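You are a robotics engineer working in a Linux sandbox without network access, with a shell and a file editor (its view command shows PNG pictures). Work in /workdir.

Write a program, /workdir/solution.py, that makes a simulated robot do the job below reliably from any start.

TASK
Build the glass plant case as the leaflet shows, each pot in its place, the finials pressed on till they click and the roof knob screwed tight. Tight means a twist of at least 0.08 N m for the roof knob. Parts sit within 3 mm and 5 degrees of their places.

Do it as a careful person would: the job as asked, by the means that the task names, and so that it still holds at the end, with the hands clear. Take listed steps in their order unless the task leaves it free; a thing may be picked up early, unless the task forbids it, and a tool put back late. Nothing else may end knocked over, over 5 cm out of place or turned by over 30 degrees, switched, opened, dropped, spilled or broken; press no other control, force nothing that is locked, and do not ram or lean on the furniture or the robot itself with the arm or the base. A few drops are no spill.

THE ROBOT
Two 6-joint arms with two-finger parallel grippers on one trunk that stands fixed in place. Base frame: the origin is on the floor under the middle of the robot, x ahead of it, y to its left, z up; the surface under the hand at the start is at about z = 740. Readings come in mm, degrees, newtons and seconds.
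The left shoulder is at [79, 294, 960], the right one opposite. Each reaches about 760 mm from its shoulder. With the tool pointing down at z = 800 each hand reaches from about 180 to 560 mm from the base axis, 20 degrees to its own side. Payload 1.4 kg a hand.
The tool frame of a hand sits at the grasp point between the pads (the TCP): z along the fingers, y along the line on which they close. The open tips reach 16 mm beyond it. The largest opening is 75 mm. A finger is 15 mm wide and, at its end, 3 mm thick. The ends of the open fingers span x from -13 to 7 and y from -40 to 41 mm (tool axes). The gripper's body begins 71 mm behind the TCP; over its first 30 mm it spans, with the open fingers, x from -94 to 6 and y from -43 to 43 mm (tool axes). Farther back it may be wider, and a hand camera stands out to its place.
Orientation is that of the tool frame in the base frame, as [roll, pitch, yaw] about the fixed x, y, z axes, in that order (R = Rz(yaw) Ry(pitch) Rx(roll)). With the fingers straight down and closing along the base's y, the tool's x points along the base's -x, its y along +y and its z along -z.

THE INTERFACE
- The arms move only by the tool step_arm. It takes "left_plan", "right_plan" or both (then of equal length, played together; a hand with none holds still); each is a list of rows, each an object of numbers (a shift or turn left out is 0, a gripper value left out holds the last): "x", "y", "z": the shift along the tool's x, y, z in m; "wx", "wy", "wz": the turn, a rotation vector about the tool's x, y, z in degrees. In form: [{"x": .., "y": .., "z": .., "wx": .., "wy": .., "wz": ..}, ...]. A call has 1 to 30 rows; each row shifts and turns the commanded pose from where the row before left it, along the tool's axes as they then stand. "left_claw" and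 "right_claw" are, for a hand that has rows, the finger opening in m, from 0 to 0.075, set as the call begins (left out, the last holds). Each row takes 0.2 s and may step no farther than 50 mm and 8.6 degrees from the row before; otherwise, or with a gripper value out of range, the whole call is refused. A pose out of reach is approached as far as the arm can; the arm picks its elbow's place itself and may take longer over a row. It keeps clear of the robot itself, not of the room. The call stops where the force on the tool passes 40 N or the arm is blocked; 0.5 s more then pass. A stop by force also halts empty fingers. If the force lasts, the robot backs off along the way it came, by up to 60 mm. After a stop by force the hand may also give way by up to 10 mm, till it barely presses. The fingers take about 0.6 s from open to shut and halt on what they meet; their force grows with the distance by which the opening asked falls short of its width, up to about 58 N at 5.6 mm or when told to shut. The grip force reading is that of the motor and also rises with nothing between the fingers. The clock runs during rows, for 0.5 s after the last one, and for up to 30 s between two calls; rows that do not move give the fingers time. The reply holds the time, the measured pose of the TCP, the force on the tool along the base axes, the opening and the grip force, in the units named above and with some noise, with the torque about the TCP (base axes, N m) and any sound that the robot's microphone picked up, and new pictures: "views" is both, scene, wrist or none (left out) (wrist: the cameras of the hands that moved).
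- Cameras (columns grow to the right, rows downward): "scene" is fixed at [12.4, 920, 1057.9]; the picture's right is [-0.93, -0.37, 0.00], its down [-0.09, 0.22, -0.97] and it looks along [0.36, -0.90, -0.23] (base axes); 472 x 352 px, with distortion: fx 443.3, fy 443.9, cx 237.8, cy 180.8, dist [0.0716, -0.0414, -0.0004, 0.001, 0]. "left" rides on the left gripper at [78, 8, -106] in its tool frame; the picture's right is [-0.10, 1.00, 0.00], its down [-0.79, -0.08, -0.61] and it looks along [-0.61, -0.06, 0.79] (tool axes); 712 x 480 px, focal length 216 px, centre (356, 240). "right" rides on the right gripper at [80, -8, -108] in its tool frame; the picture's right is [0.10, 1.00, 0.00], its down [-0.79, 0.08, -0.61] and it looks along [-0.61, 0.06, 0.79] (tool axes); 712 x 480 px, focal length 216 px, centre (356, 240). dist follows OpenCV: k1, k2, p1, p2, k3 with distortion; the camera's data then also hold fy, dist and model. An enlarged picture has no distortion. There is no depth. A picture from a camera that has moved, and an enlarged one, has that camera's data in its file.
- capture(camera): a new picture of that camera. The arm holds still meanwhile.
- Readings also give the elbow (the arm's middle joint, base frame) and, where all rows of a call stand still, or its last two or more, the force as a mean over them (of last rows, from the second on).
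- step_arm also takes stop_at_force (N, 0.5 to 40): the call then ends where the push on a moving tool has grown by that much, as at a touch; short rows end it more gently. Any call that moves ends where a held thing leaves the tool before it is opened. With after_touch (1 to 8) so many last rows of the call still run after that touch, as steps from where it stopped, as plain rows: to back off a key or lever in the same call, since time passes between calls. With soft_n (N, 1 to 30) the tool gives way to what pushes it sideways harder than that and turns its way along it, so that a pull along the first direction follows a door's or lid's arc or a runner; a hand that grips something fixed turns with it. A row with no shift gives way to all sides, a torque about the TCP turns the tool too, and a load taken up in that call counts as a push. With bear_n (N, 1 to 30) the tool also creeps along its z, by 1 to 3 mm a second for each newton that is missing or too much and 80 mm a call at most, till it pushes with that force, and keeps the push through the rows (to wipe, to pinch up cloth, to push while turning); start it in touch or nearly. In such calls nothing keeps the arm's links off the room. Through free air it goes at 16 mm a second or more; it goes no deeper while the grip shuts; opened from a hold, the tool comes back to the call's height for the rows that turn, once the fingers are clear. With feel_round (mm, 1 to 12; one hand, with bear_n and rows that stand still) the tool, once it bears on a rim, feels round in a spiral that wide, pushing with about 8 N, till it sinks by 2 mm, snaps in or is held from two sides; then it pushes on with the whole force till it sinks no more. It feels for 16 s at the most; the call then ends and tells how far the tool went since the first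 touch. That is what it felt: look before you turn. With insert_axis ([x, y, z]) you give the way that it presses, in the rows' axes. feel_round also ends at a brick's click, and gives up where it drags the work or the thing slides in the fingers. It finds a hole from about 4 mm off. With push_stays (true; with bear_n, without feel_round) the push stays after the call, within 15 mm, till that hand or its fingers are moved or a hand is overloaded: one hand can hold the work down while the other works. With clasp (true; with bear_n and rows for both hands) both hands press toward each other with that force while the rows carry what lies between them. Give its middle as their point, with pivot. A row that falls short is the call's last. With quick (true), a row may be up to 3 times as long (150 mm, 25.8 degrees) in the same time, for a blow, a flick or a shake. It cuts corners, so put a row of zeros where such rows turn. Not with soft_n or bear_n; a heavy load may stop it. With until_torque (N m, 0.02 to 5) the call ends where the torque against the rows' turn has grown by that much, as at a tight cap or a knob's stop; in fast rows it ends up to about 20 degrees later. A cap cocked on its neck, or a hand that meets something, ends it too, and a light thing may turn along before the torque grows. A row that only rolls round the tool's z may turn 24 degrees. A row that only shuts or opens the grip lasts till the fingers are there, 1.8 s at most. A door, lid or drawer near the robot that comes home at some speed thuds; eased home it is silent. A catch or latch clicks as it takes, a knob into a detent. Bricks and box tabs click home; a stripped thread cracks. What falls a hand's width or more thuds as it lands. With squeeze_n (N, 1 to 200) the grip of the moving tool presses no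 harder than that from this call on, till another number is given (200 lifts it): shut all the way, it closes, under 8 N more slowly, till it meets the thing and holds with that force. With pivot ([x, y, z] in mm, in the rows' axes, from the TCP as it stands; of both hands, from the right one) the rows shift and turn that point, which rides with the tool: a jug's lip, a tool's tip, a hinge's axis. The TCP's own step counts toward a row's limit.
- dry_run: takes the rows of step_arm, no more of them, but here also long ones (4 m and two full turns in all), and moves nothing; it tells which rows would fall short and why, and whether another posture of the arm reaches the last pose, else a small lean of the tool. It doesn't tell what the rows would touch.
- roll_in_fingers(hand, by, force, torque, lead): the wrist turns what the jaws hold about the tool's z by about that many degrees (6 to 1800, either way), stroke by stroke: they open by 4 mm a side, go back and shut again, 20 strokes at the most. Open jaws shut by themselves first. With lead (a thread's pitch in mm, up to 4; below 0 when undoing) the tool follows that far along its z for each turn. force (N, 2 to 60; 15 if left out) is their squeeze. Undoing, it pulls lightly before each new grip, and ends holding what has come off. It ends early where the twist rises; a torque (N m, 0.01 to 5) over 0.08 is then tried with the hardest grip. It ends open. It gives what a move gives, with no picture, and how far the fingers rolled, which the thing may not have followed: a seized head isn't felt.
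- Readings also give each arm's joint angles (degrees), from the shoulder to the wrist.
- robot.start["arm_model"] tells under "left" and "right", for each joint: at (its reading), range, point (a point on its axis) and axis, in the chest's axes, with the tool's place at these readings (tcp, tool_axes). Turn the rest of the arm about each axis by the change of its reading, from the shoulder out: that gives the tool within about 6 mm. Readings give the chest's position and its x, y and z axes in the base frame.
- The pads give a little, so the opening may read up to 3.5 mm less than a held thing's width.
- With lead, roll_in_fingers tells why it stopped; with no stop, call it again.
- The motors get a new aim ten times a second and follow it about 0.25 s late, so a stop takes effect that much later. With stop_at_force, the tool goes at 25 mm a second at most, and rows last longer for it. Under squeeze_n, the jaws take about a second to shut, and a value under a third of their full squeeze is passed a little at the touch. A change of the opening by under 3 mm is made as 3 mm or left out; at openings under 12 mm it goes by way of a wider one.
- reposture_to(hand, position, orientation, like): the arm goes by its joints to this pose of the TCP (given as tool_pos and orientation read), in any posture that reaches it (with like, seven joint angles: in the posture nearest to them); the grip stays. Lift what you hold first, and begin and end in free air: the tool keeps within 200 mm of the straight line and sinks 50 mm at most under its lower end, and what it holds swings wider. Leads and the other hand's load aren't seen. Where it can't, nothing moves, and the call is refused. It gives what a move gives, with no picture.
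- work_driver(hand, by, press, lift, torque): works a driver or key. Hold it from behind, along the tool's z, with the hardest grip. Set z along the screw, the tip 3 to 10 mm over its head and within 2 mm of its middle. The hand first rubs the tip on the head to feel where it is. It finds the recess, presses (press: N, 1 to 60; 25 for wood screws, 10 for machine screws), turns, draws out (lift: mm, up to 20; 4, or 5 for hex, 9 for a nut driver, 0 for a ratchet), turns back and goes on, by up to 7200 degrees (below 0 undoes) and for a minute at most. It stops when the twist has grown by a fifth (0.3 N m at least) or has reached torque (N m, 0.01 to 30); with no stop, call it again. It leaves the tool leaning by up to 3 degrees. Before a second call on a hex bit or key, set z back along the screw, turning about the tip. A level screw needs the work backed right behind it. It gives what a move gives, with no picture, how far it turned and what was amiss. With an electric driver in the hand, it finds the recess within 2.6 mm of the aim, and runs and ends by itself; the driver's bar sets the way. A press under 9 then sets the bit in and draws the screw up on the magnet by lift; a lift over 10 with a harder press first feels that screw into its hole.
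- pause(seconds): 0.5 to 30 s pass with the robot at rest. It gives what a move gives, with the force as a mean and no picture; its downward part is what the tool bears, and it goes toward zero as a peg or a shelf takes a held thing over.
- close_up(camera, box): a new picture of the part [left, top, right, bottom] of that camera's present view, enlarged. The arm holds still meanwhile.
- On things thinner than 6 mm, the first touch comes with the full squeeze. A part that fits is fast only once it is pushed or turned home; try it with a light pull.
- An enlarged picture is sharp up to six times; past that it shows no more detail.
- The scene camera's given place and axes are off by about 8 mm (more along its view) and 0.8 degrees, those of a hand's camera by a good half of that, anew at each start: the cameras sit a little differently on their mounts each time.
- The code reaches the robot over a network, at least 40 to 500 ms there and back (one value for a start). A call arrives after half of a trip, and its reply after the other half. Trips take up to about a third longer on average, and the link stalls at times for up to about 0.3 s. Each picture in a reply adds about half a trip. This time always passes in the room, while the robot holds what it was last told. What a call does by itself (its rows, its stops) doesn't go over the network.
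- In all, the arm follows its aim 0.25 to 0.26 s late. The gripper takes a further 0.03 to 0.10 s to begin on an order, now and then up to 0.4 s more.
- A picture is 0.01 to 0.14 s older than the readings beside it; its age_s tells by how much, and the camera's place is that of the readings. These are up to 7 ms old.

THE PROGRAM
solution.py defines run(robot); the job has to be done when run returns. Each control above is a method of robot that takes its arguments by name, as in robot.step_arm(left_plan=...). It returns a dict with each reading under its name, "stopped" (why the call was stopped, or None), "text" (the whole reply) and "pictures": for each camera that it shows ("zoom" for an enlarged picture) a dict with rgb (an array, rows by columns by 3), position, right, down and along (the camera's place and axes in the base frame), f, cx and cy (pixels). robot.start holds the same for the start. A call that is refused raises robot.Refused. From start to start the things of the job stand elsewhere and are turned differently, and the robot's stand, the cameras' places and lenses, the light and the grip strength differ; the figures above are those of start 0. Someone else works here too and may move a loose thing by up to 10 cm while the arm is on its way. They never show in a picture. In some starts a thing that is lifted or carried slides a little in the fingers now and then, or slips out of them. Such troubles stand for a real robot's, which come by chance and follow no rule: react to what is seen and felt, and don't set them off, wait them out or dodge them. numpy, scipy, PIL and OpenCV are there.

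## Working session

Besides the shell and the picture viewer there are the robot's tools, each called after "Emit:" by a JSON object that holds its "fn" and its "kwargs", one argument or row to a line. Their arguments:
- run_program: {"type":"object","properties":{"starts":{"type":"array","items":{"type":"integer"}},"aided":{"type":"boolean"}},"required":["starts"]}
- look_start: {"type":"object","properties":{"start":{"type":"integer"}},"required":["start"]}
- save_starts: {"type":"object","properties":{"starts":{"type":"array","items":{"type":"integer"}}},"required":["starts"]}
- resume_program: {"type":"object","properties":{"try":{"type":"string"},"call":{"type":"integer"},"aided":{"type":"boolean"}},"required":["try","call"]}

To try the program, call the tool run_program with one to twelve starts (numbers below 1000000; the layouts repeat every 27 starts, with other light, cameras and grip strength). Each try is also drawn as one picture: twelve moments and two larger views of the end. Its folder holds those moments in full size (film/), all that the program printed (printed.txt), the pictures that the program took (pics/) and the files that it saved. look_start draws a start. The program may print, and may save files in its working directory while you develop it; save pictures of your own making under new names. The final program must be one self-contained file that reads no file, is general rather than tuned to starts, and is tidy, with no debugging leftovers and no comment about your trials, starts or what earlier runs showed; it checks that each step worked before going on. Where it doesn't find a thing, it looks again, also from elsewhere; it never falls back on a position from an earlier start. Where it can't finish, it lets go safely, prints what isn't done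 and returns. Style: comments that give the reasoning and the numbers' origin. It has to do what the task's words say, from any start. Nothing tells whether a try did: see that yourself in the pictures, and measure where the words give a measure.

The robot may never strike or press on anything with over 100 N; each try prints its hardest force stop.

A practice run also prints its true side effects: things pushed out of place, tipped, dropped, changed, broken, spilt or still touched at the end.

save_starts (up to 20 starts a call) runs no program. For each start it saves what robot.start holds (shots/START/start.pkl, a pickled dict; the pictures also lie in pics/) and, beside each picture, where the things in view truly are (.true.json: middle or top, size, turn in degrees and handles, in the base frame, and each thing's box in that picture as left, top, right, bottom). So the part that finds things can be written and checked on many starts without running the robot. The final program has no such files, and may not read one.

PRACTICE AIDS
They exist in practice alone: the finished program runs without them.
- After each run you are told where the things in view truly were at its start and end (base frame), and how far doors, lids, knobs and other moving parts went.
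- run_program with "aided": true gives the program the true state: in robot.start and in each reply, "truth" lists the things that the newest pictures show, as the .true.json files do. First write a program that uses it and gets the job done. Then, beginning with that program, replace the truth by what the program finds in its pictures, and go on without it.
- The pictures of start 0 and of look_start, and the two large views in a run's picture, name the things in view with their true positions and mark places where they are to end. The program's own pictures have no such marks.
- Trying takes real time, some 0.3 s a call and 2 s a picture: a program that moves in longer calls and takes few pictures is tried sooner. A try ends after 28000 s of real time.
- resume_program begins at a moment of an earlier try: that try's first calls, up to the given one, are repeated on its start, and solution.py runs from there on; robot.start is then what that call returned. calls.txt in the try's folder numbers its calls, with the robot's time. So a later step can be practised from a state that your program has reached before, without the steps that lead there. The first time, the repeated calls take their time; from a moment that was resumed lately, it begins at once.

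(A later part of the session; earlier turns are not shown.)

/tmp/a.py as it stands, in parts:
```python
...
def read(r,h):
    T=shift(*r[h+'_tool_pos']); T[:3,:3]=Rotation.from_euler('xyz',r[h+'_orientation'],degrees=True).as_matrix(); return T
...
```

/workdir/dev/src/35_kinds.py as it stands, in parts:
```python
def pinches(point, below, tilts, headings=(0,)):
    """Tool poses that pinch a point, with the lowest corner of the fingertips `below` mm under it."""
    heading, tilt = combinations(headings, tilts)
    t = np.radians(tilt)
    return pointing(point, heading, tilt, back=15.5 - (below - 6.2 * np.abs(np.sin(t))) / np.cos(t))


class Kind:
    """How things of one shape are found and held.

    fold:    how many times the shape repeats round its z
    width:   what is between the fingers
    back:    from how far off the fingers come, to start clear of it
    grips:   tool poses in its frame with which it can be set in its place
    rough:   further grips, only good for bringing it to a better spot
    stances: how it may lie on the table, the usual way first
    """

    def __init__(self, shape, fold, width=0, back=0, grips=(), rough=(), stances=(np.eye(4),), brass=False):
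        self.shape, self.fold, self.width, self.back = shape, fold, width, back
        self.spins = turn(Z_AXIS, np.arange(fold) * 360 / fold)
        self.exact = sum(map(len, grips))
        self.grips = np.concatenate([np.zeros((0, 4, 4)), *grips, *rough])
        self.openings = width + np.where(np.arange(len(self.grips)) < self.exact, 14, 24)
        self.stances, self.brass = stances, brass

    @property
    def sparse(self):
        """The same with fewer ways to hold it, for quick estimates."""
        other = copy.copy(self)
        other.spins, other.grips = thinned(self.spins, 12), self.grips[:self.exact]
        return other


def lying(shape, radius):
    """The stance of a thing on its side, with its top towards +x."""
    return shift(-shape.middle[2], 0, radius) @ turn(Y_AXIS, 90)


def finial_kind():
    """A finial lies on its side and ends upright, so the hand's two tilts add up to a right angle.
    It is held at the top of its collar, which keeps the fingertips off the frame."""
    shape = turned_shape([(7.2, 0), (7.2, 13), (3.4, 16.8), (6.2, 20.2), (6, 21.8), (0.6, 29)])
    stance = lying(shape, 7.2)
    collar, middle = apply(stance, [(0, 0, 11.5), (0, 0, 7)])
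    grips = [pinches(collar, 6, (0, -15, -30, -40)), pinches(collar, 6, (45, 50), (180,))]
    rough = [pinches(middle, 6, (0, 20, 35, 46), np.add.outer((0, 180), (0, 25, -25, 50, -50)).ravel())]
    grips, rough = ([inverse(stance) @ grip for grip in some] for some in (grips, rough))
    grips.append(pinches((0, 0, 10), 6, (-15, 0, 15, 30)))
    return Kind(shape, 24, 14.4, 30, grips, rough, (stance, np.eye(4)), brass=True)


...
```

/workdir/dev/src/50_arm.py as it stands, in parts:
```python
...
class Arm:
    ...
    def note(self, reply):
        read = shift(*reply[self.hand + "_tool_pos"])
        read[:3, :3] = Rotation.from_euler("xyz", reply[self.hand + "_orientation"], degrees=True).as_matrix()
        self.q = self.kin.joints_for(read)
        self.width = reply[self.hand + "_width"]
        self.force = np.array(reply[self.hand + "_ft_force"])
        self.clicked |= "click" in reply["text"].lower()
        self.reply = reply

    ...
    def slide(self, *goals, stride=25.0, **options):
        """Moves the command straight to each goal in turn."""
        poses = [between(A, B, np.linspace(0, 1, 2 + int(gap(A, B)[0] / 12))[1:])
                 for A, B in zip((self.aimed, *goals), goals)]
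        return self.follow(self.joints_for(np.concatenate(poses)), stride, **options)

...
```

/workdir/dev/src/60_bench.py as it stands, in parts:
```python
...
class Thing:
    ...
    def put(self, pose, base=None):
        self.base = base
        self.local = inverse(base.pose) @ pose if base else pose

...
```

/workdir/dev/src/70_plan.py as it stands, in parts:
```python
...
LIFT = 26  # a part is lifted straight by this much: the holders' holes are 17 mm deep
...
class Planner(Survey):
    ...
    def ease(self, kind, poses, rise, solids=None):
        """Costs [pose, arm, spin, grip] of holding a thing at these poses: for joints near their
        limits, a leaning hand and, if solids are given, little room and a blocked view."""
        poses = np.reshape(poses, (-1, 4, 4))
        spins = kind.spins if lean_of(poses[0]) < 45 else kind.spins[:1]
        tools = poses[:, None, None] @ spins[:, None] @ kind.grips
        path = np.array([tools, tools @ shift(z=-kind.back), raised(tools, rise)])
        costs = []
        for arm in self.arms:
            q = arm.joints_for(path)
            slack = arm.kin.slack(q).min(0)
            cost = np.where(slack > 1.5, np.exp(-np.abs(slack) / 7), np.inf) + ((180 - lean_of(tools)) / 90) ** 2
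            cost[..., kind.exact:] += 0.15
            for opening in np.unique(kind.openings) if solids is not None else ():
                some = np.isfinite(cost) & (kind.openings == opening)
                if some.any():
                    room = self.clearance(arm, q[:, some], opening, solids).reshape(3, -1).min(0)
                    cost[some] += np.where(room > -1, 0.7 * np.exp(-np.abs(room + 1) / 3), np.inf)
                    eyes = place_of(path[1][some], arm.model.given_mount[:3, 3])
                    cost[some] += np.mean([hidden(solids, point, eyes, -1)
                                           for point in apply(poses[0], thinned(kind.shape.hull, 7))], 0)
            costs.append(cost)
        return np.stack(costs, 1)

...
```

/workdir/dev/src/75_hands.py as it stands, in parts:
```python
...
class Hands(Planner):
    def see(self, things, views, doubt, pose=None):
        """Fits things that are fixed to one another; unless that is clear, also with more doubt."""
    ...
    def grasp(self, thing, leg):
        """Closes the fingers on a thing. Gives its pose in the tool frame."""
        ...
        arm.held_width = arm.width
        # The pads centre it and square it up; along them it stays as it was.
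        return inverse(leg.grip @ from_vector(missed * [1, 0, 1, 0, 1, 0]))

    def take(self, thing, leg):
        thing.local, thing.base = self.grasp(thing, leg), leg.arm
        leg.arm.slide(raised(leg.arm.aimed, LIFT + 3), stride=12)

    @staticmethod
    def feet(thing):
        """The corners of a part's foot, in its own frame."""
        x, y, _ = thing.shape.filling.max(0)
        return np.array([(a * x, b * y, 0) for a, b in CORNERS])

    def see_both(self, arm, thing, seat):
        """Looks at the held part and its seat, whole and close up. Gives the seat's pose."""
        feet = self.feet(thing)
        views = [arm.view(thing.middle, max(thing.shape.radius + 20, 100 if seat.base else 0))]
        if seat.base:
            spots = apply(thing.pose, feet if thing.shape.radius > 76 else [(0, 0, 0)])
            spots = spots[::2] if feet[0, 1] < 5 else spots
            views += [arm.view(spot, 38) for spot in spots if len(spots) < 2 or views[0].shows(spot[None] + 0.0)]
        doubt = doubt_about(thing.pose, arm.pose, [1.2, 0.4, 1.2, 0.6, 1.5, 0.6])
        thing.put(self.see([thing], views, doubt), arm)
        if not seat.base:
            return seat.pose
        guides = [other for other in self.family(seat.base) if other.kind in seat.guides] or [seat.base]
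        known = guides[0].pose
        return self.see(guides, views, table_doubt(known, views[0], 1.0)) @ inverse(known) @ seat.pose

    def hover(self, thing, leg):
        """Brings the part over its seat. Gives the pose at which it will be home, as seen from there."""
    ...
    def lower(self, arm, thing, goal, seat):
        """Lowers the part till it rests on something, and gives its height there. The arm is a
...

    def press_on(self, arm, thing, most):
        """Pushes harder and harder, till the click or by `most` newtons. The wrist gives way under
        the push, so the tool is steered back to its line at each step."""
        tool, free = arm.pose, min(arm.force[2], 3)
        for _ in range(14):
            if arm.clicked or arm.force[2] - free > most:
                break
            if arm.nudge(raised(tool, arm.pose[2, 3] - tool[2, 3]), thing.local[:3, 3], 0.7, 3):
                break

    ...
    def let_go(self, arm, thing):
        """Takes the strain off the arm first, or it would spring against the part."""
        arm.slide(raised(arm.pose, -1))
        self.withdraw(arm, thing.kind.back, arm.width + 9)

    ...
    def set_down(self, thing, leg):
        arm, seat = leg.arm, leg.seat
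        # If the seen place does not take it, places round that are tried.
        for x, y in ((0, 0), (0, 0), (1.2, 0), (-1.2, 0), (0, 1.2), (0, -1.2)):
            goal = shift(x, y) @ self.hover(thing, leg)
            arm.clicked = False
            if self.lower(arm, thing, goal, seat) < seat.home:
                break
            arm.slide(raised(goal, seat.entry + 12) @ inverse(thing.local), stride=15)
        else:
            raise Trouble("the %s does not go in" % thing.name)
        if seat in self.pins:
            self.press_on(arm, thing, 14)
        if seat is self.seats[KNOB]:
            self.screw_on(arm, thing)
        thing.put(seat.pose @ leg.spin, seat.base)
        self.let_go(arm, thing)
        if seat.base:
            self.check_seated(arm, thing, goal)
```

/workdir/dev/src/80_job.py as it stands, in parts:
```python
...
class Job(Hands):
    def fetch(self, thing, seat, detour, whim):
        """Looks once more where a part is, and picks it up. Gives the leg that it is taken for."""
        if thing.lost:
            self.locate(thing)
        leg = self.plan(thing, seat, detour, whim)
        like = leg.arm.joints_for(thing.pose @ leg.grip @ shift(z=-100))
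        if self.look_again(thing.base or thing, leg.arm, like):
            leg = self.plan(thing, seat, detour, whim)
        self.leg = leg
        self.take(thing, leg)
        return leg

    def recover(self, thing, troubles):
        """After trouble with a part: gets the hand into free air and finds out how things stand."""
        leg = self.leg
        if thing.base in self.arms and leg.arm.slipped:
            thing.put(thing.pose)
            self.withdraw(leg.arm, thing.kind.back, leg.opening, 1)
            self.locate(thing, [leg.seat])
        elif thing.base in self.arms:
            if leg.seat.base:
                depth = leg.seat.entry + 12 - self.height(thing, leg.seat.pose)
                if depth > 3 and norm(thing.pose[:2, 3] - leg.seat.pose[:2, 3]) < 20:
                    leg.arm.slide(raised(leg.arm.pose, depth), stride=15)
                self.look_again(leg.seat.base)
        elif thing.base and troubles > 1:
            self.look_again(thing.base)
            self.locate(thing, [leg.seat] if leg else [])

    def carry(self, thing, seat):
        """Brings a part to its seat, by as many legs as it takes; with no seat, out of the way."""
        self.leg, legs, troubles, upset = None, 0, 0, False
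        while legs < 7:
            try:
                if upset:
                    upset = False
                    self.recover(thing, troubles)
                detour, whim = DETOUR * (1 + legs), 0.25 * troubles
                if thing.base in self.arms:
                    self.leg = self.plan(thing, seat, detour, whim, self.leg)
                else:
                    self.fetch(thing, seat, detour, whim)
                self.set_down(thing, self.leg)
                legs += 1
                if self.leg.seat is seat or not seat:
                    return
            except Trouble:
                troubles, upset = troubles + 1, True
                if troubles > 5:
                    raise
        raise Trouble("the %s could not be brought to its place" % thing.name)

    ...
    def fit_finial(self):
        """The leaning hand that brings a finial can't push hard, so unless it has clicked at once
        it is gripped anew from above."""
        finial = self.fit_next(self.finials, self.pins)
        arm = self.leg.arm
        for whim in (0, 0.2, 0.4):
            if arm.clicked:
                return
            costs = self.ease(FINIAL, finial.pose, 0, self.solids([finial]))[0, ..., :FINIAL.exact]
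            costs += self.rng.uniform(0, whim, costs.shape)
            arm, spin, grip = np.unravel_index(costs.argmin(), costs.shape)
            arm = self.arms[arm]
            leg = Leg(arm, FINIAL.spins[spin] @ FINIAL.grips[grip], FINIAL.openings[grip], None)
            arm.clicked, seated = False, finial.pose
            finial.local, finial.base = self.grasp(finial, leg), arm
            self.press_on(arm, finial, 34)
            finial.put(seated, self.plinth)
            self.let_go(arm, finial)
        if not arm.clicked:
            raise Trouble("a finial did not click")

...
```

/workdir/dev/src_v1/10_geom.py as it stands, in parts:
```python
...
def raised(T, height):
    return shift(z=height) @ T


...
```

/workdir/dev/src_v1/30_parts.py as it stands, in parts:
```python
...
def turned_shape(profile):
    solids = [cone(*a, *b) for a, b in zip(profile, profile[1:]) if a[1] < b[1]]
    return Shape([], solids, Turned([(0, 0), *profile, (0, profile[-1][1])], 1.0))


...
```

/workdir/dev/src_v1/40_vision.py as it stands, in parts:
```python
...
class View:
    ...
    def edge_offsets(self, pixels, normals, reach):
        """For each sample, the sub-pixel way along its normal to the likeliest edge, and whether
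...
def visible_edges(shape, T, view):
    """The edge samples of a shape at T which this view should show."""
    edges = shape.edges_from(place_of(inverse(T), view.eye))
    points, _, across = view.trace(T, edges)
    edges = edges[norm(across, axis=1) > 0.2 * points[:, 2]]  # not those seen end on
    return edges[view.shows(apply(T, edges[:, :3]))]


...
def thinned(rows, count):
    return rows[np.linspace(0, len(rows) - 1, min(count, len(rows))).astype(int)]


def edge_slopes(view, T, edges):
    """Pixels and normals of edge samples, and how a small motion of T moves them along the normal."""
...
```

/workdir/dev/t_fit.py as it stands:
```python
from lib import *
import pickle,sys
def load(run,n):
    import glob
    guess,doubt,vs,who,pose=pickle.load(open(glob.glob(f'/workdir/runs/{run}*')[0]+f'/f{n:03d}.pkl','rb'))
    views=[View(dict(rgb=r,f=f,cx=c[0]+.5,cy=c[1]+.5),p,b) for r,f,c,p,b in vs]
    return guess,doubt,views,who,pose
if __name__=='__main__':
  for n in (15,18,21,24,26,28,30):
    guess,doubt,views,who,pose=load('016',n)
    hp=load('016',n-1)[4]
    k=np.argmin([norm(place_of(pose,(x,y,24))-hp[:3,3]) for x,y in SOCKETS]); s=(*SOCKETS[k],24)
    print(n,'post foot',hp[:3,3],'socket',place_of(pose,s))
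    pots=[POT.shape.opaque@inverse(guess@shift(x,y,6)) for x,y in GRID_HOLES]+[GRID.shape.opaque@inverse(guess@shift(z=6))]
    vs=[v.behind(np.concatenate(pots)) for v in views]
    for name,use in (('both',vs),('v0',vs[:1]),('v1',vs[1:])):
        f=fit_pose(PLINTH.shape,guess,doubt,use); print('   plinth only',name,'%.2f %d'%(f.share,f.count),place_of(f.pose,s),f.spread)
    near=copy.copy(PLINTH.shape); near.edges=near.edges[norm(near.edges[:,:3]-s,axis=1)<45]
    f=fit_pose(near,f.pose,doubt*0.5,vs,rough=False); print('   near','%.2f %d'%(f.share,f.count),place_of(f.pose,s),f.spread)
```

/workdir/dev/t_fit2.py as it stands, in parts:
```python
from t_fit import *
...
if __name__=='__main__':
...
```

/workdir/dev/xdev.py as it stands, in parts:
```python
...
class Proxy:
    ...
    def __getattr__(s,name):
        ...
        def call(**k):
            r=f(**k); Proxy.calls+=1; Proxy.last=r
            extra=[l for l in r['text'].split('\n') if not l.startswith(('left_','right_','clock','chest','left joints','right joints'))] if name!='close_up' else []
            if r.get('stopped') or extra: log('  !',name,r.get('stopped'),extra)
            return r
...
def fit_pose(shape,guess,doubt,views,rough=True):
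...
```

View /tmp/z.png

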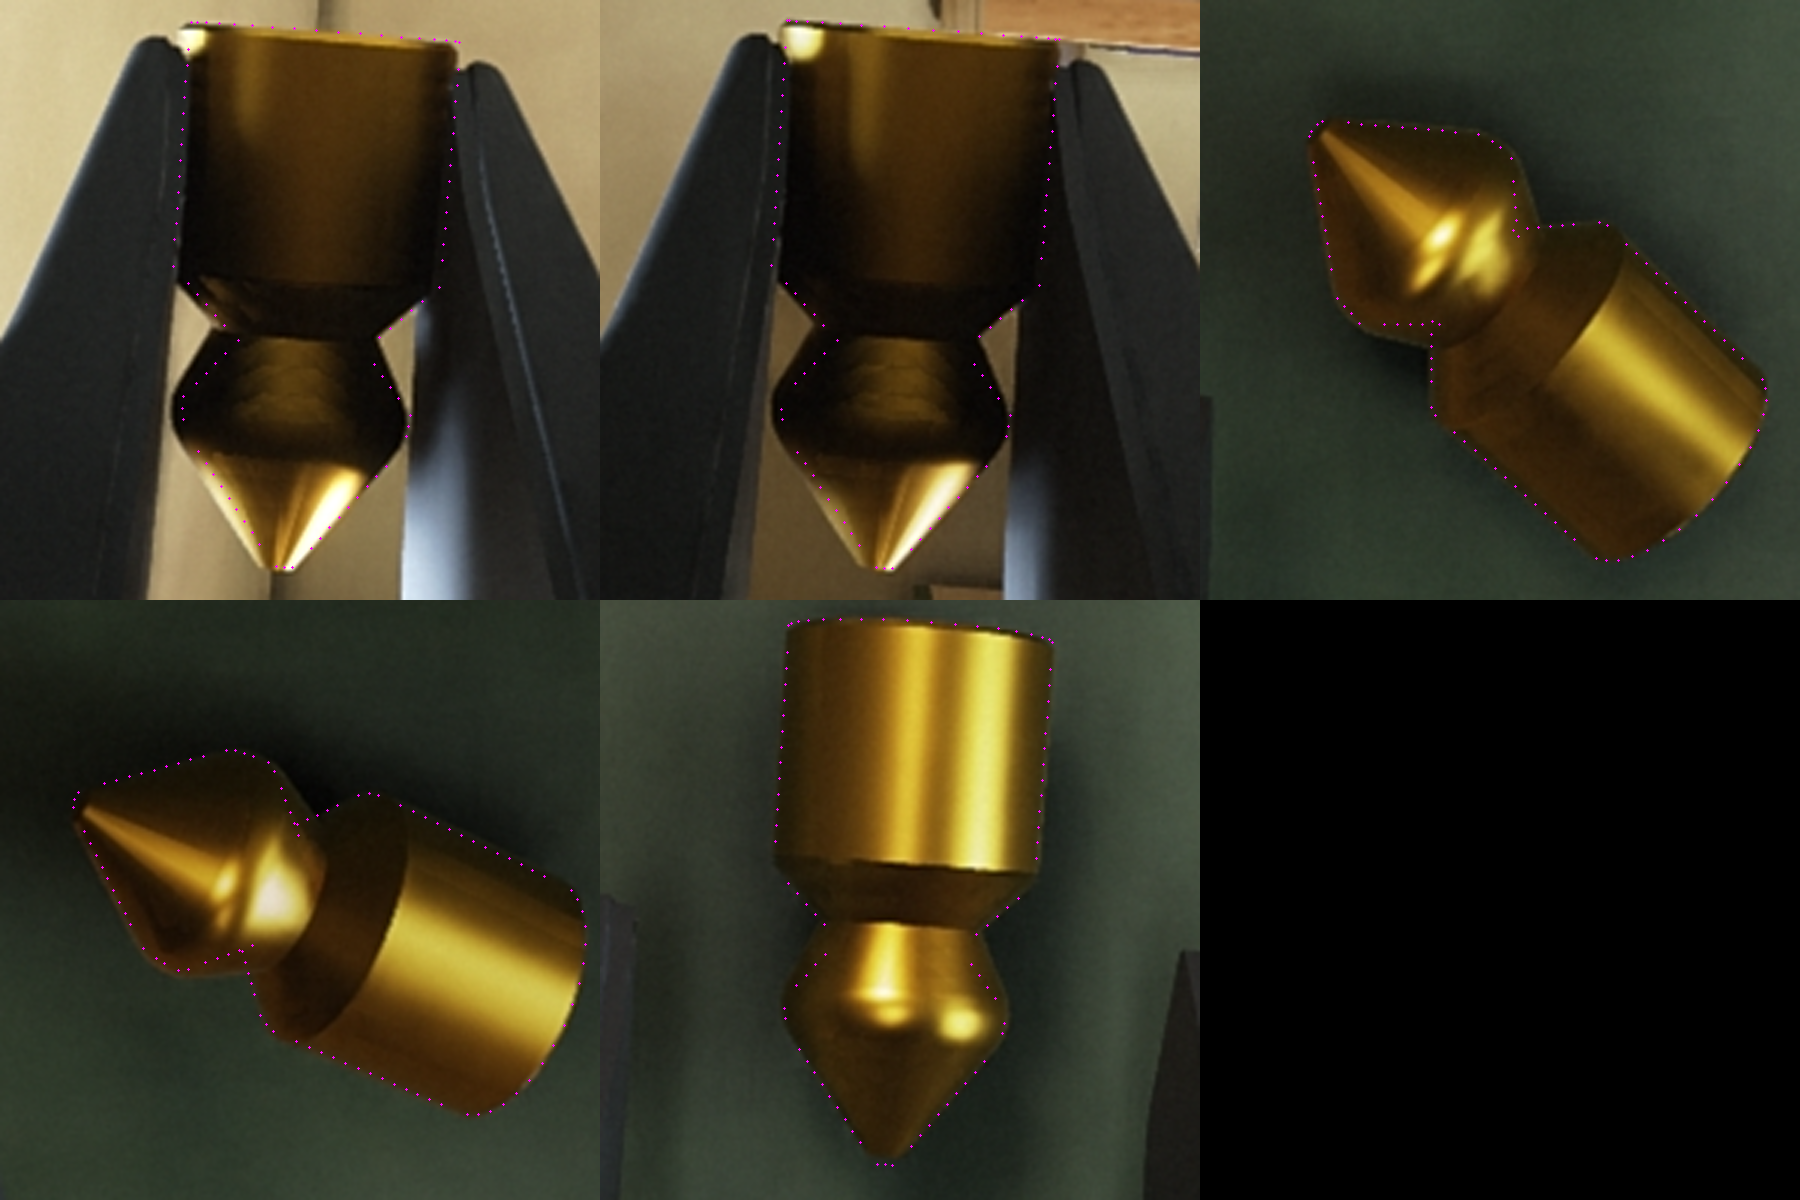

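```bash
cd /workdir/dev; cat > t_fp2.py <<'E'
from t_fit2 import *
data=[load(r,n) for r,n in (('023',39),('023',45),('023',49),('023',30),('024',1),('023',36))]
def prof(p): return [(p[0],0),(p[0],p[1]),(p[2],p[3]),(p[4],p[5]),(p[6],p[7]),(p[8],p[9])]
def score(p,show=False):
    sh=turned_shape(prof(p)); tot=0
    for g,d,views,who,pose in data:
        f=fit_pose(sh,g,d*1.5,views[-1:],rough=True) if show else fit_pose(sh,pose,d*1.5,views[-1:],rough=False)
        v=views[-1]; E=visible_edges(sh,f.pose,v); px,n,_=edge_slopes(v,f.pose,E); o,ok=v.edge_offsets(px,n,3)
        tot+=np.mean(np.where(ok,np.exp(-o**2/2/.7**2),0))
        if show: print(who,'%.2f'%f.share,f.count,f.pose[:3,3]-g[:3,3])
    return tot/len(data)
p=np.array([7.3,13.2,4.4,16.1,6.4,20.1,6.2,21.6,0.8,29]); best=score(p); print(best)
for it in range(4):
    for i in range(1,10):
        for s in (.15,-.15):
            while True:
                q=p.copy(); q[i]+=s; c=score(q)
                if c>best+1e-3: p,best=q,c
                else: break
    print(p,best)
score(p,True)
E
time python3 t_fp2.py
```

```text
0.6075707072040831
[ 7.3  12.9   4.4  15.95  6.4  20.1   6.2  21.75  0.95 29.  ] 0.7416134336162599
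[ 7.3  12.9   4.55 15.95  6.4  20.1   6.2  21.75  0.95 29.  ] 0.7440527106355083
[ 7.3  12.9   4.55 15.95  6.4  20.1   6.2  21.75  0.95 29.  ] 0.7440527106355083
[ 7.3  12.9   4.55 15.95  6.4  20.1   6.2  21.75  0.95 29.  ] 0.7440527106355083
finial(held) 0.80 33 [ 0.17  0.4  -0.05]
finial(held) 0.82 37 [ 0.32 -0.25  0.03]
finial(held) 0.87 39 [ 0.2  -0.09 -0.02]
finial 0.90 88 [-0.52 -1.    1.15]
finial 0.85 86 [-0.01  0.23  1.59]
finial 0.87 74 [-0.76  0.17  3.11]
real	0m6.158s
user	0m5.813s
sys	0m0.186s
```

```bash
cd /workdir/dev && python3 - <<'E'
p='src/35_kinds.py'; s=open(p).read()
s=s.replace("[(7.2, 0), (7.2, 13), (3.4, 16.8), (6.2, 20.2), (6, 21.8), (0.6, 29)]","[(7.4, 0), (7.4, 13), (4.6, 16.2), (6.5, 20.3), (6.3, 22), (1, 29.3)]")
s=s.replace("lying(shape, 7.2)","lying(shape, 7.4)").replace("Kind(shape, 24, 14.4, 30,","Kind(shape, 24, 14.8, 30,")
s=s.replace("""    rough:   further grips, only good for bringing it to a better spot
""","""    rough:   further grips, only good for bringing it to a better spot or, if askew, for turning it
""")
s=s.replace("""        self.openings = width + np.where(np.arange(len(self.grips)) < self.exact, 14, 24)
""","""        self.openings = width + np.where(np.arange(len(self.grips)) < self.exact, 14, 24)
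        self.askew = np.abs(self.grips[:, 2, 1]) > 0.2
""")
s=s.replace("other.spins, other.grips = thinned(self.spins, 12), self.grips[:self.exact]","other.spins, other.grips = thinned(self.spins, 12), self.grips[:self.exact]\n        other.askew = self.askew[:self.exact]")
open(p,'w').write(s)
p='src/70_plan.py'; s=open(p).read()
s=s.replace("""            cost[..., kind.exact:] += 0.15
""","""            cost[..., kind.exact:] += 0.15
            cost[..., kind.askew] += 0.6
""")
open(p,'w').write(s)
p='src/75_hands.py'; s=open(p).read()
old=s[s.index('    def take('):s.index('    @staticmethod\n    def feet')]
new='''    def take(self, thing, leg):
        """Lifts a part. Fingers that come askew turn it to lie along them, and it is left so."""
        local = self.grasp(thing, leg)
        if thing.kind.askew[leg.choice[2]]:
            self.let_go(leg.arm, thing)
        else:
            thing.local, thing.base = local, leg.arm
            leg.arm.slide(raised(leg.arm.aimed, LIFT + 3), stride=12)

'''
s=s.replace(old,new)
s=s.replace("""        thing.put(self.see([thing], views, doubt), arm)
        if not seat.base:
            return seat.pose
""","""        try:
            thing.put(self.see([thing], views, doubt), arm)
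        except Trouble:
            if seat.base:
                raise
        if not seat.base:
            return seat.pose  # on the table it is set down by touch
""")
open(p,'w').write(s)
p='src/80_job.py'; s=open(p).read()
s=s.replace("""        \"\"\"Looks once more where a part is, and picks it up. Gives the leg that it is taken for.\"\"\"""","""        \"\"\"Looks once more where a part is, and picks it up for its next leg.\"\"\"""")
s=s.replace("""        self.take(thing, leg)
        return leg
""","""        self.take(thing, leg)
""")
s=s.replace("""                self.set_down(thing, self.leg)
                legs += 1
                if self.leg.seat is seat or not seat:
                    return
""","""                if thing.base in self.arms:
                    self.set_down(thing, self.leg)
                    if self.leg.seat is seat or not seat:
                        return
                legs += 1
""")
open(p,'w').write(s)
E
python3 cfg.py ck=023:16 moves=1 keep=1 halt=3
```

```text
try 023_start0 call 501
```

Emit:
{"fn": "resume_program", "kwargs": {
  "try": "023_start0",
  "call": 501
}}

```text
start 0: the program ran to its end; ended at 1151 s after 113 calls; force stops 1, the hardest at 42 N; side effects: none; picture: runs/025_start0/film.png
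truly, at the start (base frame, mm): case plinth middle [496.0, 80.0, 752.0], turned 24.0 degrees; pot grid middle [286.0, 249.0, 758.0], turned -98.0 degrees; orange thumb pot middle [206.0, 394.0, 773.0], turned 180.0 degrees; blue thumb pot middle [338.0, 504.0, 773.0], turned 42.0 degrees; yellow thumb pot middle [442.0, 477.0, 773.0], turned -97.0 degrees; white thumb pot middle [279.0, 395.0, 773.0], turned 50.0 degrees; corner post middle [348.0, -360.0, 819.0], turned -93.0 degrees; corner post middle [394.0, -363.0, 819.0], turned -93.0 degrees; corner post middle [440.0, -365.0, 819.0], turned -93.0 degrees; corner post middle [485.0, -368.0, 819.0], turned -93.0 degrees; short pane middle [379.0, 348.0, 799.0], turned -95.0 degrees; short pane middle [415.0, 345.0, 799.0], turned -95.0 degrees; long pane middle [451.0, 342.0, 799.0], turned -95.0 degrees; long pane middle [486.0, 338.0, 799.0], turned -95.0 degrees; top frame middle [348.0, -180.0, 745.0], turned -87.0 degrees; glazed roof middle [576.0, -248.0, 775.0], turned 85.0 degrees
truly, at the end (base frame, mm): case plinth middle [357.0, 66.0, 752.0], turned 0.0 degrees; pot grid middle [356.0, 66.0, 764.0], turned -180.0 degrees; orange thumb pot middle [319.0, 87.0, 779.0], turned 44.0 degrees; blue thumb pot middle [393.0, 87.0, 779.0], turned 119.0 degrees; yellow thumb pot middle [321.0, 43.0, 779.0], turned 27.0 degrees; white thumb pot middle [393.0, 43.0, 779.0], turned -81.0 degrees; corner post middle [437.0, 121.0, 821.0], turned 0.0 degrees; corner post middle [437.0, 11.0, 821.0], turned -90.0 degrees; corner post middle [277.0, 122.0, 821.0], turned 0.0 degrees; corner post middle [276.0, 11.0, 821.0], turned 0.0 degrees; short pane middle [437.0, 65.0, 818.0], turned 89.0 degrees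; short pane middle [277.0, 66.0, 818.0], turned 90.0 degrees; long pane middle [357.0, 11.0, 818.0], turned 180.0 degrees; long pane middle [358.0, 121.0, 818.0], turned 179.0 degrees; top frame middle [356.0, 67.0, 879.0], turned 0.0 degrees; glazed roof middle [576.0, -248.0, 775.0], turned 85.0 degrees
step 16 the finials call 614 Traceback (most recent call last):
  File "solution.py", line 2267, in run
    step()
    ~~~~^^
  File "solution.py", line 2165, in fit_finial
    raise Trouble("a finial did not click")
<run_path>.Trouble: a finial did not click
```

```bash
cd /workdir; grep -v "fit#" runs/025_start0/trace.txt | cut -c1-260 | head -120
```

```text
[0 0s] begin 21:03:06
[501 0s] STEP 16 the finials
[501 1s]  leg finial left from [ 249. -215.  758.] lean 20 to [ 362. -112.  758.] lean 20 table
[502 5s]       mv 19 at [ 224.49 -508.86 1005.82] lag [-0.49  1.07 -4.18] rot 0.1 F [-0.7  0.5 -1.3] w 32.4
[503 9s]       mv 23 at [ 229.49 -185.42  864.47] lag [-3.3  -0.9   1.89] rot 0.1 F [-1.8  3.6 -0.1] w 13.3
[504 10s]   look [ 243. -216.  747.]
[504 10s]     judge finial 0.98 [ 258.35 -223.35  745.44] [0.53 0.35 0.12]
[505 12s]       mv 6 at [ 246.29 -207.71  787.98] lag [-1.36 -0.53  1.74] rot 0.5 F [-0.9 -0.8  0.2] w 38.2
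[507 15s]       mv 4 at [ 248.15 -216.85  759.64] lag [-2.74 -1.1   1.01] rot 0.4 F [-1.3  4.1  0. ] w 38.2
[508 16s]       mv 2 at [ 250.11 -216.25  759.49] lag [-2.7  -1.27  1.59] rot 0.4 F [-0.1  0.1  0.6] w 38.2
[509 17s]       mv 1 at [ 250.3  -216.55  759.61] lag [-2.5  -1.57  1.71] rot 0.3 F [-1.1  0.3  2.1] w 18.0
[510 19s]       mv 2 at [ 248.36 -217.45  759.59] lag [-1.95 -0.89  1.01] rot 0.1 F [-0.5  4.1  0.2] w 18.0
[511 21s]       mv 7 at [ 242.91 -210.61  787.6 ] lag [-2.48 -2.92 -0.17] rot 0.2 F [ 1.3 -2.9 -0.7] w 27.0
[511 22s]  leg finial right from [ 252. -221.  757.] lean 0 to [ 340. -165.  757.] lean 0 table
[512 26s]       mv 24 at [ 226.71  507.75 1009.04] lag [ 1.68 -2.31 -0.98] rot 0.1 F [1.6 3.4 1.6] w 27.0
[513 28s]       mv 10 at [ 239.54 -216.19  866.53] lag [-4.4  -0.32 -0.84] rot 0.2 F [ 1.  -0.3 -0.2] w 32.4
[514 29s]   look [ 245. -218.  747.]
[514 29s]     judge finial 0.65 [ 256.26 -221.63  745.89] [0.53 0.37 0.12]
[514 29s]     judge finial 0.84 [ 256.23 -221.68  745.91] [0.53 0.37 0.12]
[514 29s]     judge finial 0.37 [ 200.97 -322.71  746.43] [0.52 0.35 0.12]
[514 29s]     judge finial 0.44 [ 203.   -293.76  747.59] [0.53 0.34 0.13]
[514 29s]     judge finial 0.46 [ 201.02 -309.62  746.78] [0.54 0.34 0.12]
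[514 29s]     judge finial 0.43 [ 249.31 -215.27  739.98] [0.53 0.37 0.12]
[514 29s]     judge finial 0.32 [ 193.61 -325.28  741.58] [0.54 0.34 0.12]
[514 30s]     judge finial 0.31 [ 194.18 -270.16  739.72] [0.52 0.35 0.13]
[514 31s]  leg finial right from [ 251. -217.  757.] lean 0 to [ 356. -295.  757.] lean 0 table
[515 34s]       mv 21 at [ 250.48 -216.79  785.23] lag [-0.6   0.15 -1.68] rot 0.3 F [-1.3 -0.7 -0.1] w 38.5
[517 36s]       mv 4 at [ 247.81 -217.55  756.55] lag [-1.28 -0.58 -0.23] rot 0.4 F [-0.8 -0.1 12.5] w 38.5
[518 38s]       mv 2 at [ 247.91 -217.65  756.66] lag [-2.08 -1.08 -0.29] rot 0.5 F [ 1.8  1.7 12.4] w 38.5
[519 39s]       mv 2 at [ 247.82 -217.24  756.66] lag [-2.99 -1.14 -0.39] rot 0.9 F [-0.9  0.2 10.4] w 38.5
[520 40s]       mv 2 at [ 248.01 -217.65  756.78] lag [-3.69 -1.73 -0.37] rot 0.8 F [-1.2  1.1 10.1] w 38.5
[521 41s]       mv 2 at [ 248.01 -217.65  756.78] lag [-4.45 -2.21 -0.38] rot 0.8 F [-0.1  0.5  9.3] w 38.5
[522 43s]       mv 2 at [ 248.31 -217.76  756.67] lag [-4.9  -2.79 -0.5 ] rot 1.1 F [-0.2  1.2  9. ] w 38.5
[523 45s]       mv 1 at [ 248.11 -217.66  756.86] lag [-5.1  -2.69 -0.31] rot 1.0 F [-0.7  0.7  5.4] w 14.0
[524 46s]       mv 2 at [ 247.41 -217.85  756.67] lag [-0.68 -0.18  0.8 ] rot 0.1 F [ 2.   2.9 11.9] w 13.7
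[525 48s]       mv 7 at [ 244.49 -216.99  784.19] lag [-2.99  0.84 -2.48] rot 0.0 F [ 1.1 -0.6 -1.6] w 22.7
[525 50s]  leg finial right from [ 251. -217.  757.] lean 0 to [ 286. -277.  757.] lean 0 table
[526 53s]       mv 4 at [ 244.   -214.25  863.81] lag [-1.31 -0.45 -3.57] rot 0.3 F [-0.8 -0.7  0.4] w 22.7
[527 54s]   look [ 245. -212.  747.]
[527 54s]     judge finial 0.95 [ 244.47 -233.72  746.06] [0.51 0.37 0.13]
[527 55s]     judge finial 0.93 [ 244.46 -233.73  746.08] [0.51 0.37 0.13]
[527 55s]     judge finial 0.35 [ 201.41 -161.53  745.84] [0.49 0.35 0.16]
[527 55s]     judge finial 0.45 [ 245.75 -227.51  739.63] [0.48 0.38 0.13]
[527 55s]     judge finial 0.30 [ 192.15 -164.92  739.61] [0.49 0.35 0.16]
[527 55s]  leg finial left from [ 249. -213.  757.] lean 45 to [445. 127. 905.] lean 45 plinth
[528 58s]       mv 19 at [ 222.47 -508.02 1009.96] lag [-2.52  1.92 -0.05] rot 0.5 F [-1.5  1.  -1.3] w 22.7
[529 63s]       mv 30 at [ 248.6  -196.23  782.81] lag [-4.55 -3.6   4.9 ] rot 0.4 F [-0.4 -0.4  1.7] w 29.9
[531 65s]       mv 4 at [ 247.25 -214.33  763.25] lag [-1.74 -0.83  4.02] rot 0.2 F [-0.4  0.2  1.7] w 29.9
[532 65s]       mv 2 at [ 247.78 -213.88  759.18] lag [-2.44 -0.94  2.78] rot 0.3 F [-0.7 -0.4  1.6] w 29.9
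[533 66s]       mv 2 at [ 248.68 -213.45  758.36] lag [-2.39 -0.75  1.93] rot 0.1 F [ 0.9 -1.1  2. ] w 29.9
[534 67s]       mv 1 at [ 248.79 -213.56  758.71] lag [-2.29 -0.87  2.28] rot 0.3 F [-1.4  2.3  0.4] w 13.7
[535 69s]       mv 5 at [ 248.83 -212.89  784.89] lag [-2.25 -0.18 -0.51] rot 0.5 F [-0.6 -0.4 -2.3] w 13.7
[537 78s]       mv 36 at [444.52 124.59 929.39] lag [-0.37 -1.55  1.57] rot 0.5 F [ 1.8 -0.3 -0.7] w 13.7
[540 84s]       mv 2 at [444.83 125.58 923.62] lag [-0.59 -1.46  2.33] rot 0.6 F [-0.2  0.6 -0.1] w 13.7
[541 86s]       mv 2 at [445.97 126.26 921.53] lag [ 0.14 -1.79  1.88] rot 0.6 F [-0.2  0.4 -0.7] w 13.7
[542 87s]       mv 2 at [445.79 126.65 921.76] lag [ 0.35 -1.93  2.28] rot 0.6 F [-2.4 -0.2 -0.3] w 13.7
[543 90s]       mv 3 at [445.12 126.46 911.62] lag [-0.19 -2.27  1.17] rot 0.7 F [-0.1  0.1  0.9] w 13.7
[544 94s]       mv 3 at [446.01 124.93 905.92] lag [ 0.57 -4.03  4.49] rot 0.6 F [-0.8  0.2  1.8] w 13.7
[545 99s]       mv 3 at [445.94 124.33 905.49] lag [ 0.72 -5.5   8.  ] rot 1.9 F [1.  0.7 3.6] w 13.7
[545 99s]   lowered h -0.5 lag 8.0 F [1.  0.7 3.6]
[546 101s]       mv 2 at [446.35 124.08 904.94] lag [ 1.1  -5.75 10.47] rot 2.3 F [-0.9  0.7  5.6] w 13.7
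[547 104s]       mv 2 at [445.97 123.73 904.47] lag [ 0.98 -6.32 12.98] rot 3.1 F [0.1 0.5 5.5] w 13.7
[548 107s]       mv 3 at [445.14 123.62 903.79] lag [ 0.15 -7.01 15.25] rot 4.0 F [1.5 0.4 6. ] w 13.7
[549 110s]       mv 3 at [445.61 124.01 903.17] lag [ 0.05 -7.34 17.53] rot 4.9 F [-1.3  0.2  9. ] w 13.7
[550 113s]       mv 3 at [445.67 122.42 903.21] lag [-0.14 -9.43 20.48] rot 5.6 F [-1.4  0.1  9. ] w 13.7
[551 115s]       mv 3 at [446.15 122.6  902.4 ] lag [  0.22 -10.84  22.56] rot 6.4 F [-2.6  1.5 10.2] w 13.7
[552 117s]       mv 3 at [446.07 122.71 902.22] lag [  0.36 -12.23  25.26] rot 7.1 F [-1.6  0.9 11.4] w 13.7
[553 121s]       mv 3 at [446.58 123.29 901.92] lag [  1.   -13.1   27.82] rot 7.9 F [ 0.2  0.8 13.6] w 13.7
[554 124s]       mv 3 at [446.47 122.56 901.36] lag [  1.29 -14.95  30.09] rot 9.0 F [ 0.4  3.3 14.3] w 13.7
[555 127s]       mv 3 at [446.06 123.17 901.17] lag [  1.26 -16.09  32.66] rot 10.0 F [ 0.3  1.1 13.4] w 13.7
[556 130s]       mv 3 at [446.13 122.69 901.03] lag [  1.45 -17.98  35.23] rot 10.8 F [-1.7  2.5 15.2] w 13.7
[557 132s]       mv 3 at [445.99 122.81 900.81] lag [  1.44 -19.53  37.76] rot 11.6 F [ 0.9  1.4 17.8] w 13.7
[558 136s]       mv 5 at [445.89 120.83 905.67] lag [-0.13 -1.97  5.88] rot 1.5 F [2.2 3.5 2. ] w 13.7
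[559 140s]       mv 7 at [444.33 142.45 925.45] lag [-1.41 -1.26  0.39] rot 0.4 F [ 2.4  0.1 -0.8] w 22.7
[561 145s]       mv 20 at [433.63 122.72 934.56] lag [-2.   -0.38  1.02] rot 0.3 F [-2.8  2.3 -1.3] w 28.8
[563 148s]       mv 4 at [444.24 116.46 906.32] lag [-0.55 -1.16  2.26] rot 0.3 F [-1.2  1.2  0. ] w 28.8
[564 149s]       mv 2 at [443.4  117.2  903.11] lag [-1.78 -1.22  0.64] rot 0.4 F [ 2.5 -1.3  1.1] w 28.8
[565 150s]       mv 2 at [444.61 117.29 904.15] lag [-1.55 -1.43  1.02] rot 0.5 F [-1.4  0.9 -1.2] w 28.8
[566 153s]       mv 1 at [445.71 117.27 904.57] lag [-0.44 -1.44  1.44] rot 0.4 F [-1.   0.6 -0.2] w 13.7
[567 155s]       mv 2 at [446.   117.58 903.93] lag [-0.18 -1.12  3.82] rot 0.6 F [ 2.2 -1.3  5.6] w 13.7
[568 158s]       mv 2 at [446.49 117.39 903.36] lag [ 0.5  -1.09  6.26] rot 0.8 F [ 2.7 -0.6  9.2] w 13.7
[569 160s]       mv 2 at [446.86 116.68 902.6 ] lag [ 1.41 -1.72  8.51] rot 1.2 F [-2.3  1.4 11.8] w 13.7
[570 162s]   ! step_arm None ['heard: snap']
[570 162s]       mv 2 at [445.98 117.29 901.34] lag [ 1.36 -1.54 10.25] rot 1.3 F [-1.  -0.5 16.5] w 13.7
[571 164s]       mv 2 at [445.46 117.51 900.47] lag [ 1.04 -1.3  12.4 ] rot 1.6 F [-0.3  0.3 20.7] w 13.7
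[572 167s]       mv 2 at [445.78 117.3  900.  ] lag [ 1.21 -1.33 14.94] rot 1.5 F [-2.   1.7 25.3] w 13.7
[573 170s]       mv 2 at [444.17 117.96 897.55] lag [-0.37 -0.63 15.51] rot 1.3 F [-1.3  0.9 25.8] w 13.7
[574 174s]       mv 2 at [443.95 117.15 894.8 ] lag [-1.73 -0.93 15.77] rot 0.9 F [-3.2  1.1 27.3] w 13.7
[575 178s]       mv 2 at [445.03 117.88 893.7 ] lag [-1.99 -0.23 17.69] rot 1.0 F [-1.9  1.4 30.5] w 13.7
[576 183s]       mv 2 at [446.21 117.57 893.47] lag [-1.31 -0.1  20.47] rot 1.3 F [-2.6  2.  33.3] w 13.7
[577 188s]       mv 2 at [446.9  117.46 892.79] lag [-0.23 -0.03 22.81] rot 1.6 F [-4.   2.3 36.8] w 13.7
[578 192s]       mv 3 at [447.87 115.14 901.34] lag [ 0.94 -2.31  9.57] rot 1.3 F [-0.9  0.2 13.9] w 13.7
[579 197s]       mv 7 at [438.74 118.83 930.54] lag [-1.55 -0.78  0.54] rot 0.4 F [ 2.1 -0.4 -0.6] w 22.7
[580 198s]       mv 7 at [438.96 125.85 935.91] lag [-0.62 -1.08  2.37] rot 0.4 F [1.6 0.1 0.7] w 28.8
[582 200s]       mv 4 at [444.94 119.56 907.  ] lag [-0.52 -1.47  2.62] rot 0.5 F [ 0.1 -0.3  0.5] w 28.8
[583 201s]       mv 2 at [445.26 121.13 904.81] lag [-0.55 -0.93  2.28] rot 0.2 F [ 2.2 -2.6 -0.2] w 28.8
[584 203s]       mv 1 at [445.45 119.89 905.23] lag [-0.37 -2.17  2.7 ] rot 0.3 F [ 1.5 -1.1  0.9] w 13.7
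[585 204s]       mv 2 at [445.04 120.11 904.34] lag [-0.8  -1.94  4.83] rot 0.3 F [ 2.8 -1.1  8.2] w 13.7
[586 206s]       mv 2 at [444.93 120.22 904.07] lag [-1.22 -1.67  7.57] rot 0.4 F [ 3.3 -0.7 11.4] w 13.7
[587 210s]       mv 2 at [445.12 119.61 902.84] lag [-1.4  -2.05  9.36] rot 0.5 F [-3.6  2.4 13.9] w 13.7
[588 214s]       mv 2 at [445.01 120.54 902.39] lag [-1.75 -1.3  11.92] rot 0.7 F [-2.9  0.8 19.9] w 13.7
[589 218s]       mv 2 at [444.71 120.45 901.69] lag [-2.36 -0.96 14.24] rot 0.9 F [-2.1  0.7 25. ] w 13.7
[590 223s]       mv 2 at [444.69 119.53 899.55] lag [-2.88 -1.5  15.12] rot 0.9 F [-3.8  1.3 24.9] w 13.7
[591 227s]       mv 2 at [443.89 120.48 897.09] lag [-4.22 -0.81 15.68] rot 0.6 F [-2.5  1.  27. ] w 13.7
[592 231s]       mv 2 at [444.98 119.65 895.76] lag [-4.29 -1.19 17.35] rot 0.3 F [-3.9  1.8 28.5] w 13.7
[593 235s]       mv 2 at [445.57 119.87 894.88] lag [-4.14 -1.1  19.47] rot 0.3 F [-1.6  0.6 34.9] w 13.7
[594 240s]   ! step_arm stopped in row 2 (left hand): the force on the tool passed its limit at 42 N (the readings are from after the stop); the commanded pose is now the measured one ['stops so far: 1, the hardest at 42 N', 'stopped in row 2 (left hand): the 
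[594 240s]       mv 2 at [447.43 117.15 902.78] lag [-0.02  0.01  0.02] rot 0.0 F [-3.6  2.5 14.2] w 13.7
[595 242s]   ! step_arm None ['stops so far: 1, the hardest at 42 N']
[595 242s]       mv 2 at [447.74 117.35 902.68] lag [0.28 0.21 0.92] rot 0.0 F [-3.9  1.2 14.7] w 13.7
[596 246s]   ! step_arm None ['stops so far: 1, the hardest at 42 N']
[596 246s]       mv 7 at [443.44 124.33 923.03] lag [-0.11 -0.34 -8.42] rot 1.1 F [-1.4  0.2 -0.6] w 22.7
[597 249s]   ! step_arm None ['stops so far: 1, the hardest at 42 N']
[597 249s]       mv 12 at [431.4  117.77 934.69] lag [-3.05  2.68  1.15] rot 0.3 F [-1.8  1.2 -0.9] w 28.8
[599 252s]   ! step_arm None ['stops so far: 1, the hardest at 42 N']
[599 252s]       mv 4 at [443.33 118.66 903.72] lag [-1.28  2.54  1.41] rot 0.3 F [ 0.6 -1.   0.4] w 28.8
[600 253s]   ! step_arm None ['stops so far: 1, the hardest at 42 N']
[600 253s]       mv 2 at [443.71 117.33 901.99] lag [-1.8   2.99  0.68] rot 0.6 F [-2.6  1.2 -0.9] w 28.8
[601 254s]   ! step_arm None ['stops so far: 1, the hardest at 42 N']
[601 254s]       mv 2 at [445.3  115.91 902.23] lag [-0.86  2.43  0.69] rot 0.2 F [-3.3  0.3 -0.5] w 28.8
```

```bash
cd /workdir/dev && python3 - <<'E'
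p='src/35_kinds.py'; s=open(p).read()
s=s.replace("[(7.4, 0), (7.4, 13), (4.6, 16.2), (6.5, 20.3), (6.3, 22), (1, 29.3)]","[(7.3, 0), (7.3, 12.9), (4.5, 16), (6.4, 20.1), (6.2, 21.7), (1, 29)]")
s=s.replace("lying(shape, 7.4)","lying(shape, 7.3)").replace("Kind(shape, 24, 14.8, 30,","Kind(shape, 24, 14.6, 30,")
s=s.replace("pinches(collar, 6,","pinches(collar, 5.3,").replace("pinches(middle, 6,","pinches(middle, 5,")
s=s.replace("grips.append(pinches((0, 0, 10), 6, (-15, 0, 15, 30)))","grips.append(pinches((0, 0, 10), 6.5, (-15, 0, 15, 30)))")
open(p,'w').write(s)
p='src/50_arm.py'; s=open(p).read()
s=s.replace('''self.clicked |= "click" in reply["text"].lower()''','''self.clicked |= any(sound in reply["text"] for sound in ("snap", "click"))''')
open(p,'w').write(s)
p='src/75_hands.py'; s=open(p).read()
s=s.replace("""        if seat in self.pins:
            self.press_on(arm, thing, 14)
""","")
s=s.replace("def press_on(self, arm, thing, most):","def press_on(self, arm, thing):")
s=s.replace("till the click or by `most` newtons. The wrist gives way under\n        the push,","till the click or to about 30 N. The wrist gives way under\n        the push,")
s=s.replace("arm.force[2] - free > most","arm.force[2] - free > 28")
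s=s.replace("thing.local[:3, 3], 0.7, 3):","thing.local[:3, 3], 0.7, 4):")
open(p,'w').write(s)
p='src/80_job.py'; s=open(p).read()
s=s.replace("self.press_on(arm, finial, 34)","self.press_on(arm, finial)")
open(p,'w').write(s)
p='xdev.py'; s=open(p).read()
s=s.replace("'left joints','right joints'))","'left joints','right joints','stops so far'))")
open(p,'w').write(s)
E
python3 cfg.py ck=023:16 moves=1 keep=1 halt=4
```

```text
try 023_start0 call 501
```

Emit:
{"fn": "resume_program", "kwargs": {
  "try": "023_start0",
  "call": 501
}}

```text
start 0: the program ran to its end; ended at 1137 s after 100 calls; force stops 3, the hardest at 45 N; side effects: none; picture: runs/026_start0/film.png
truly, at the start (base frame, mm): case plinth middle [496.0, 80.0, 752.0], turned 24.0 degrees; pot grid middle [286.0, 249.0, 758.0], turned -98.0 degrees; orange thumb pot middle [206.0, 394.0, 773.0], turned 180.0 degrees; blue thumb pot middle [338.0, 504.0, 773.0], turned 42.0 degrees; yellow thumb pot middle [442.0, 477.0, 773.0], turned -97.0 degrees; white thumb pot middle [279.0, 395.0, 773.0], turned 50.0 degrees; corner post middle [348.0, -360.0, 819.0], turned -93.0 degrees; corner post middle [394.0, -363.0, 819.0], turned -93.0 degrees; corner post middle [440.0, -365.0, 819.0], turned -93.0 degrees; corner post middle [485.0, -368.0, 819.0], turned -93.0 degrees; short pane middle [379.0, 348.0, 799.0], turned -95.0 degrees; short pane middle [415.0, 345.0, 799.0], turned -95.0 degrees; long pane middle [451.0, 342.0, 799.0], turned -95.0 degrees; long pane middle [486.0, 338.0, 799.0], turned -95.0 degrees; top frame middle [348.0, -180.0, 745.0], turned -87.0 degrees; glazed roof middle [576.0, -248.0, 775.0], turned 85.0 degrees
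truly, at the end (base frame, mm): case plinth middle [357.0, 66.0, 752.0], turned 0.0 degrees; pot grid middle [356.0, 66.0, 764.0], turned -180.0 degrees; orange thumb pot middle [319.0, 87.0, 779.0], turned 44.0 degrees; blue thumb pot middle [393.0, 88.0, 779.0], turned 119.0 degrees; yellow thumb pot middle [321.0, 43.0, 779.0], turned 27.0 degrees; white thumb pot middle [393.0, 43.0, 779.0], turned -81.0 degrees; corner post middle [437.0, 121.0, 821.0], turned 0.0 degrees; corner post middle [437.0, 11.0, 821.0], turned -90.0 degrees; corner post middle [277.0, 122.0, 821.0], turned 0.0 degrees; corner post middle [276.0, 12.0, 821.0], turned 0.0 degrees; short pane middle [437.0, 66.0, 818.0], turned 90.0 degrees; short pane middle [277.0, 66.0, 818.0], turned 90.0 degrees; long pane middle [357.0, 11.0, 818.0], turned -180.0 degrees; long pane middle [357.0, 122.0, 818.0], turned -180.0 degrees; top frame middle [357.0, 67.0, 879.0], turned 0.0 degrees; glazed roof middle [576.0, -248.0, 775.0], turned 85.0 degrees
step 16 the finials call 601 est(thing.kind, seats))
    ~~~~~~~~~~^^^^^^^^^^^^^^^^^^^^^^^^^^^^^^^^^^^^^^^^
  File "solution.py", line 2049, in carry
    self.set_down(thing, self.leg)
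    ~~~~~~~~~~~~~^^^^^^^^^^^^^^^^^
  File "solution.py", line 1999, in set_down
    self.check_seated(arm, thing, goal)
    ~~~~~~~~~~~~~~~~~^^^^^^^^^^^^^^^^^^
  File "solution.py", line 1981, in check_seated
    raise Trouble("the %s does not sit in its place" % thing.name)
          ~~~~~~~^^^^^^^^^^^^^^^^^^^^^^^^^^^^^^^^^^^^^^^^^^^^^^^^^
  File "solution.py", line 2248, in _trouble
    if NTR[0]>=CFG.get('halt',999): raise Halt(*a)
                                    ^^^^^^^^^^^^^^
<run_path>.Halt: the finial does not sit in its place
```

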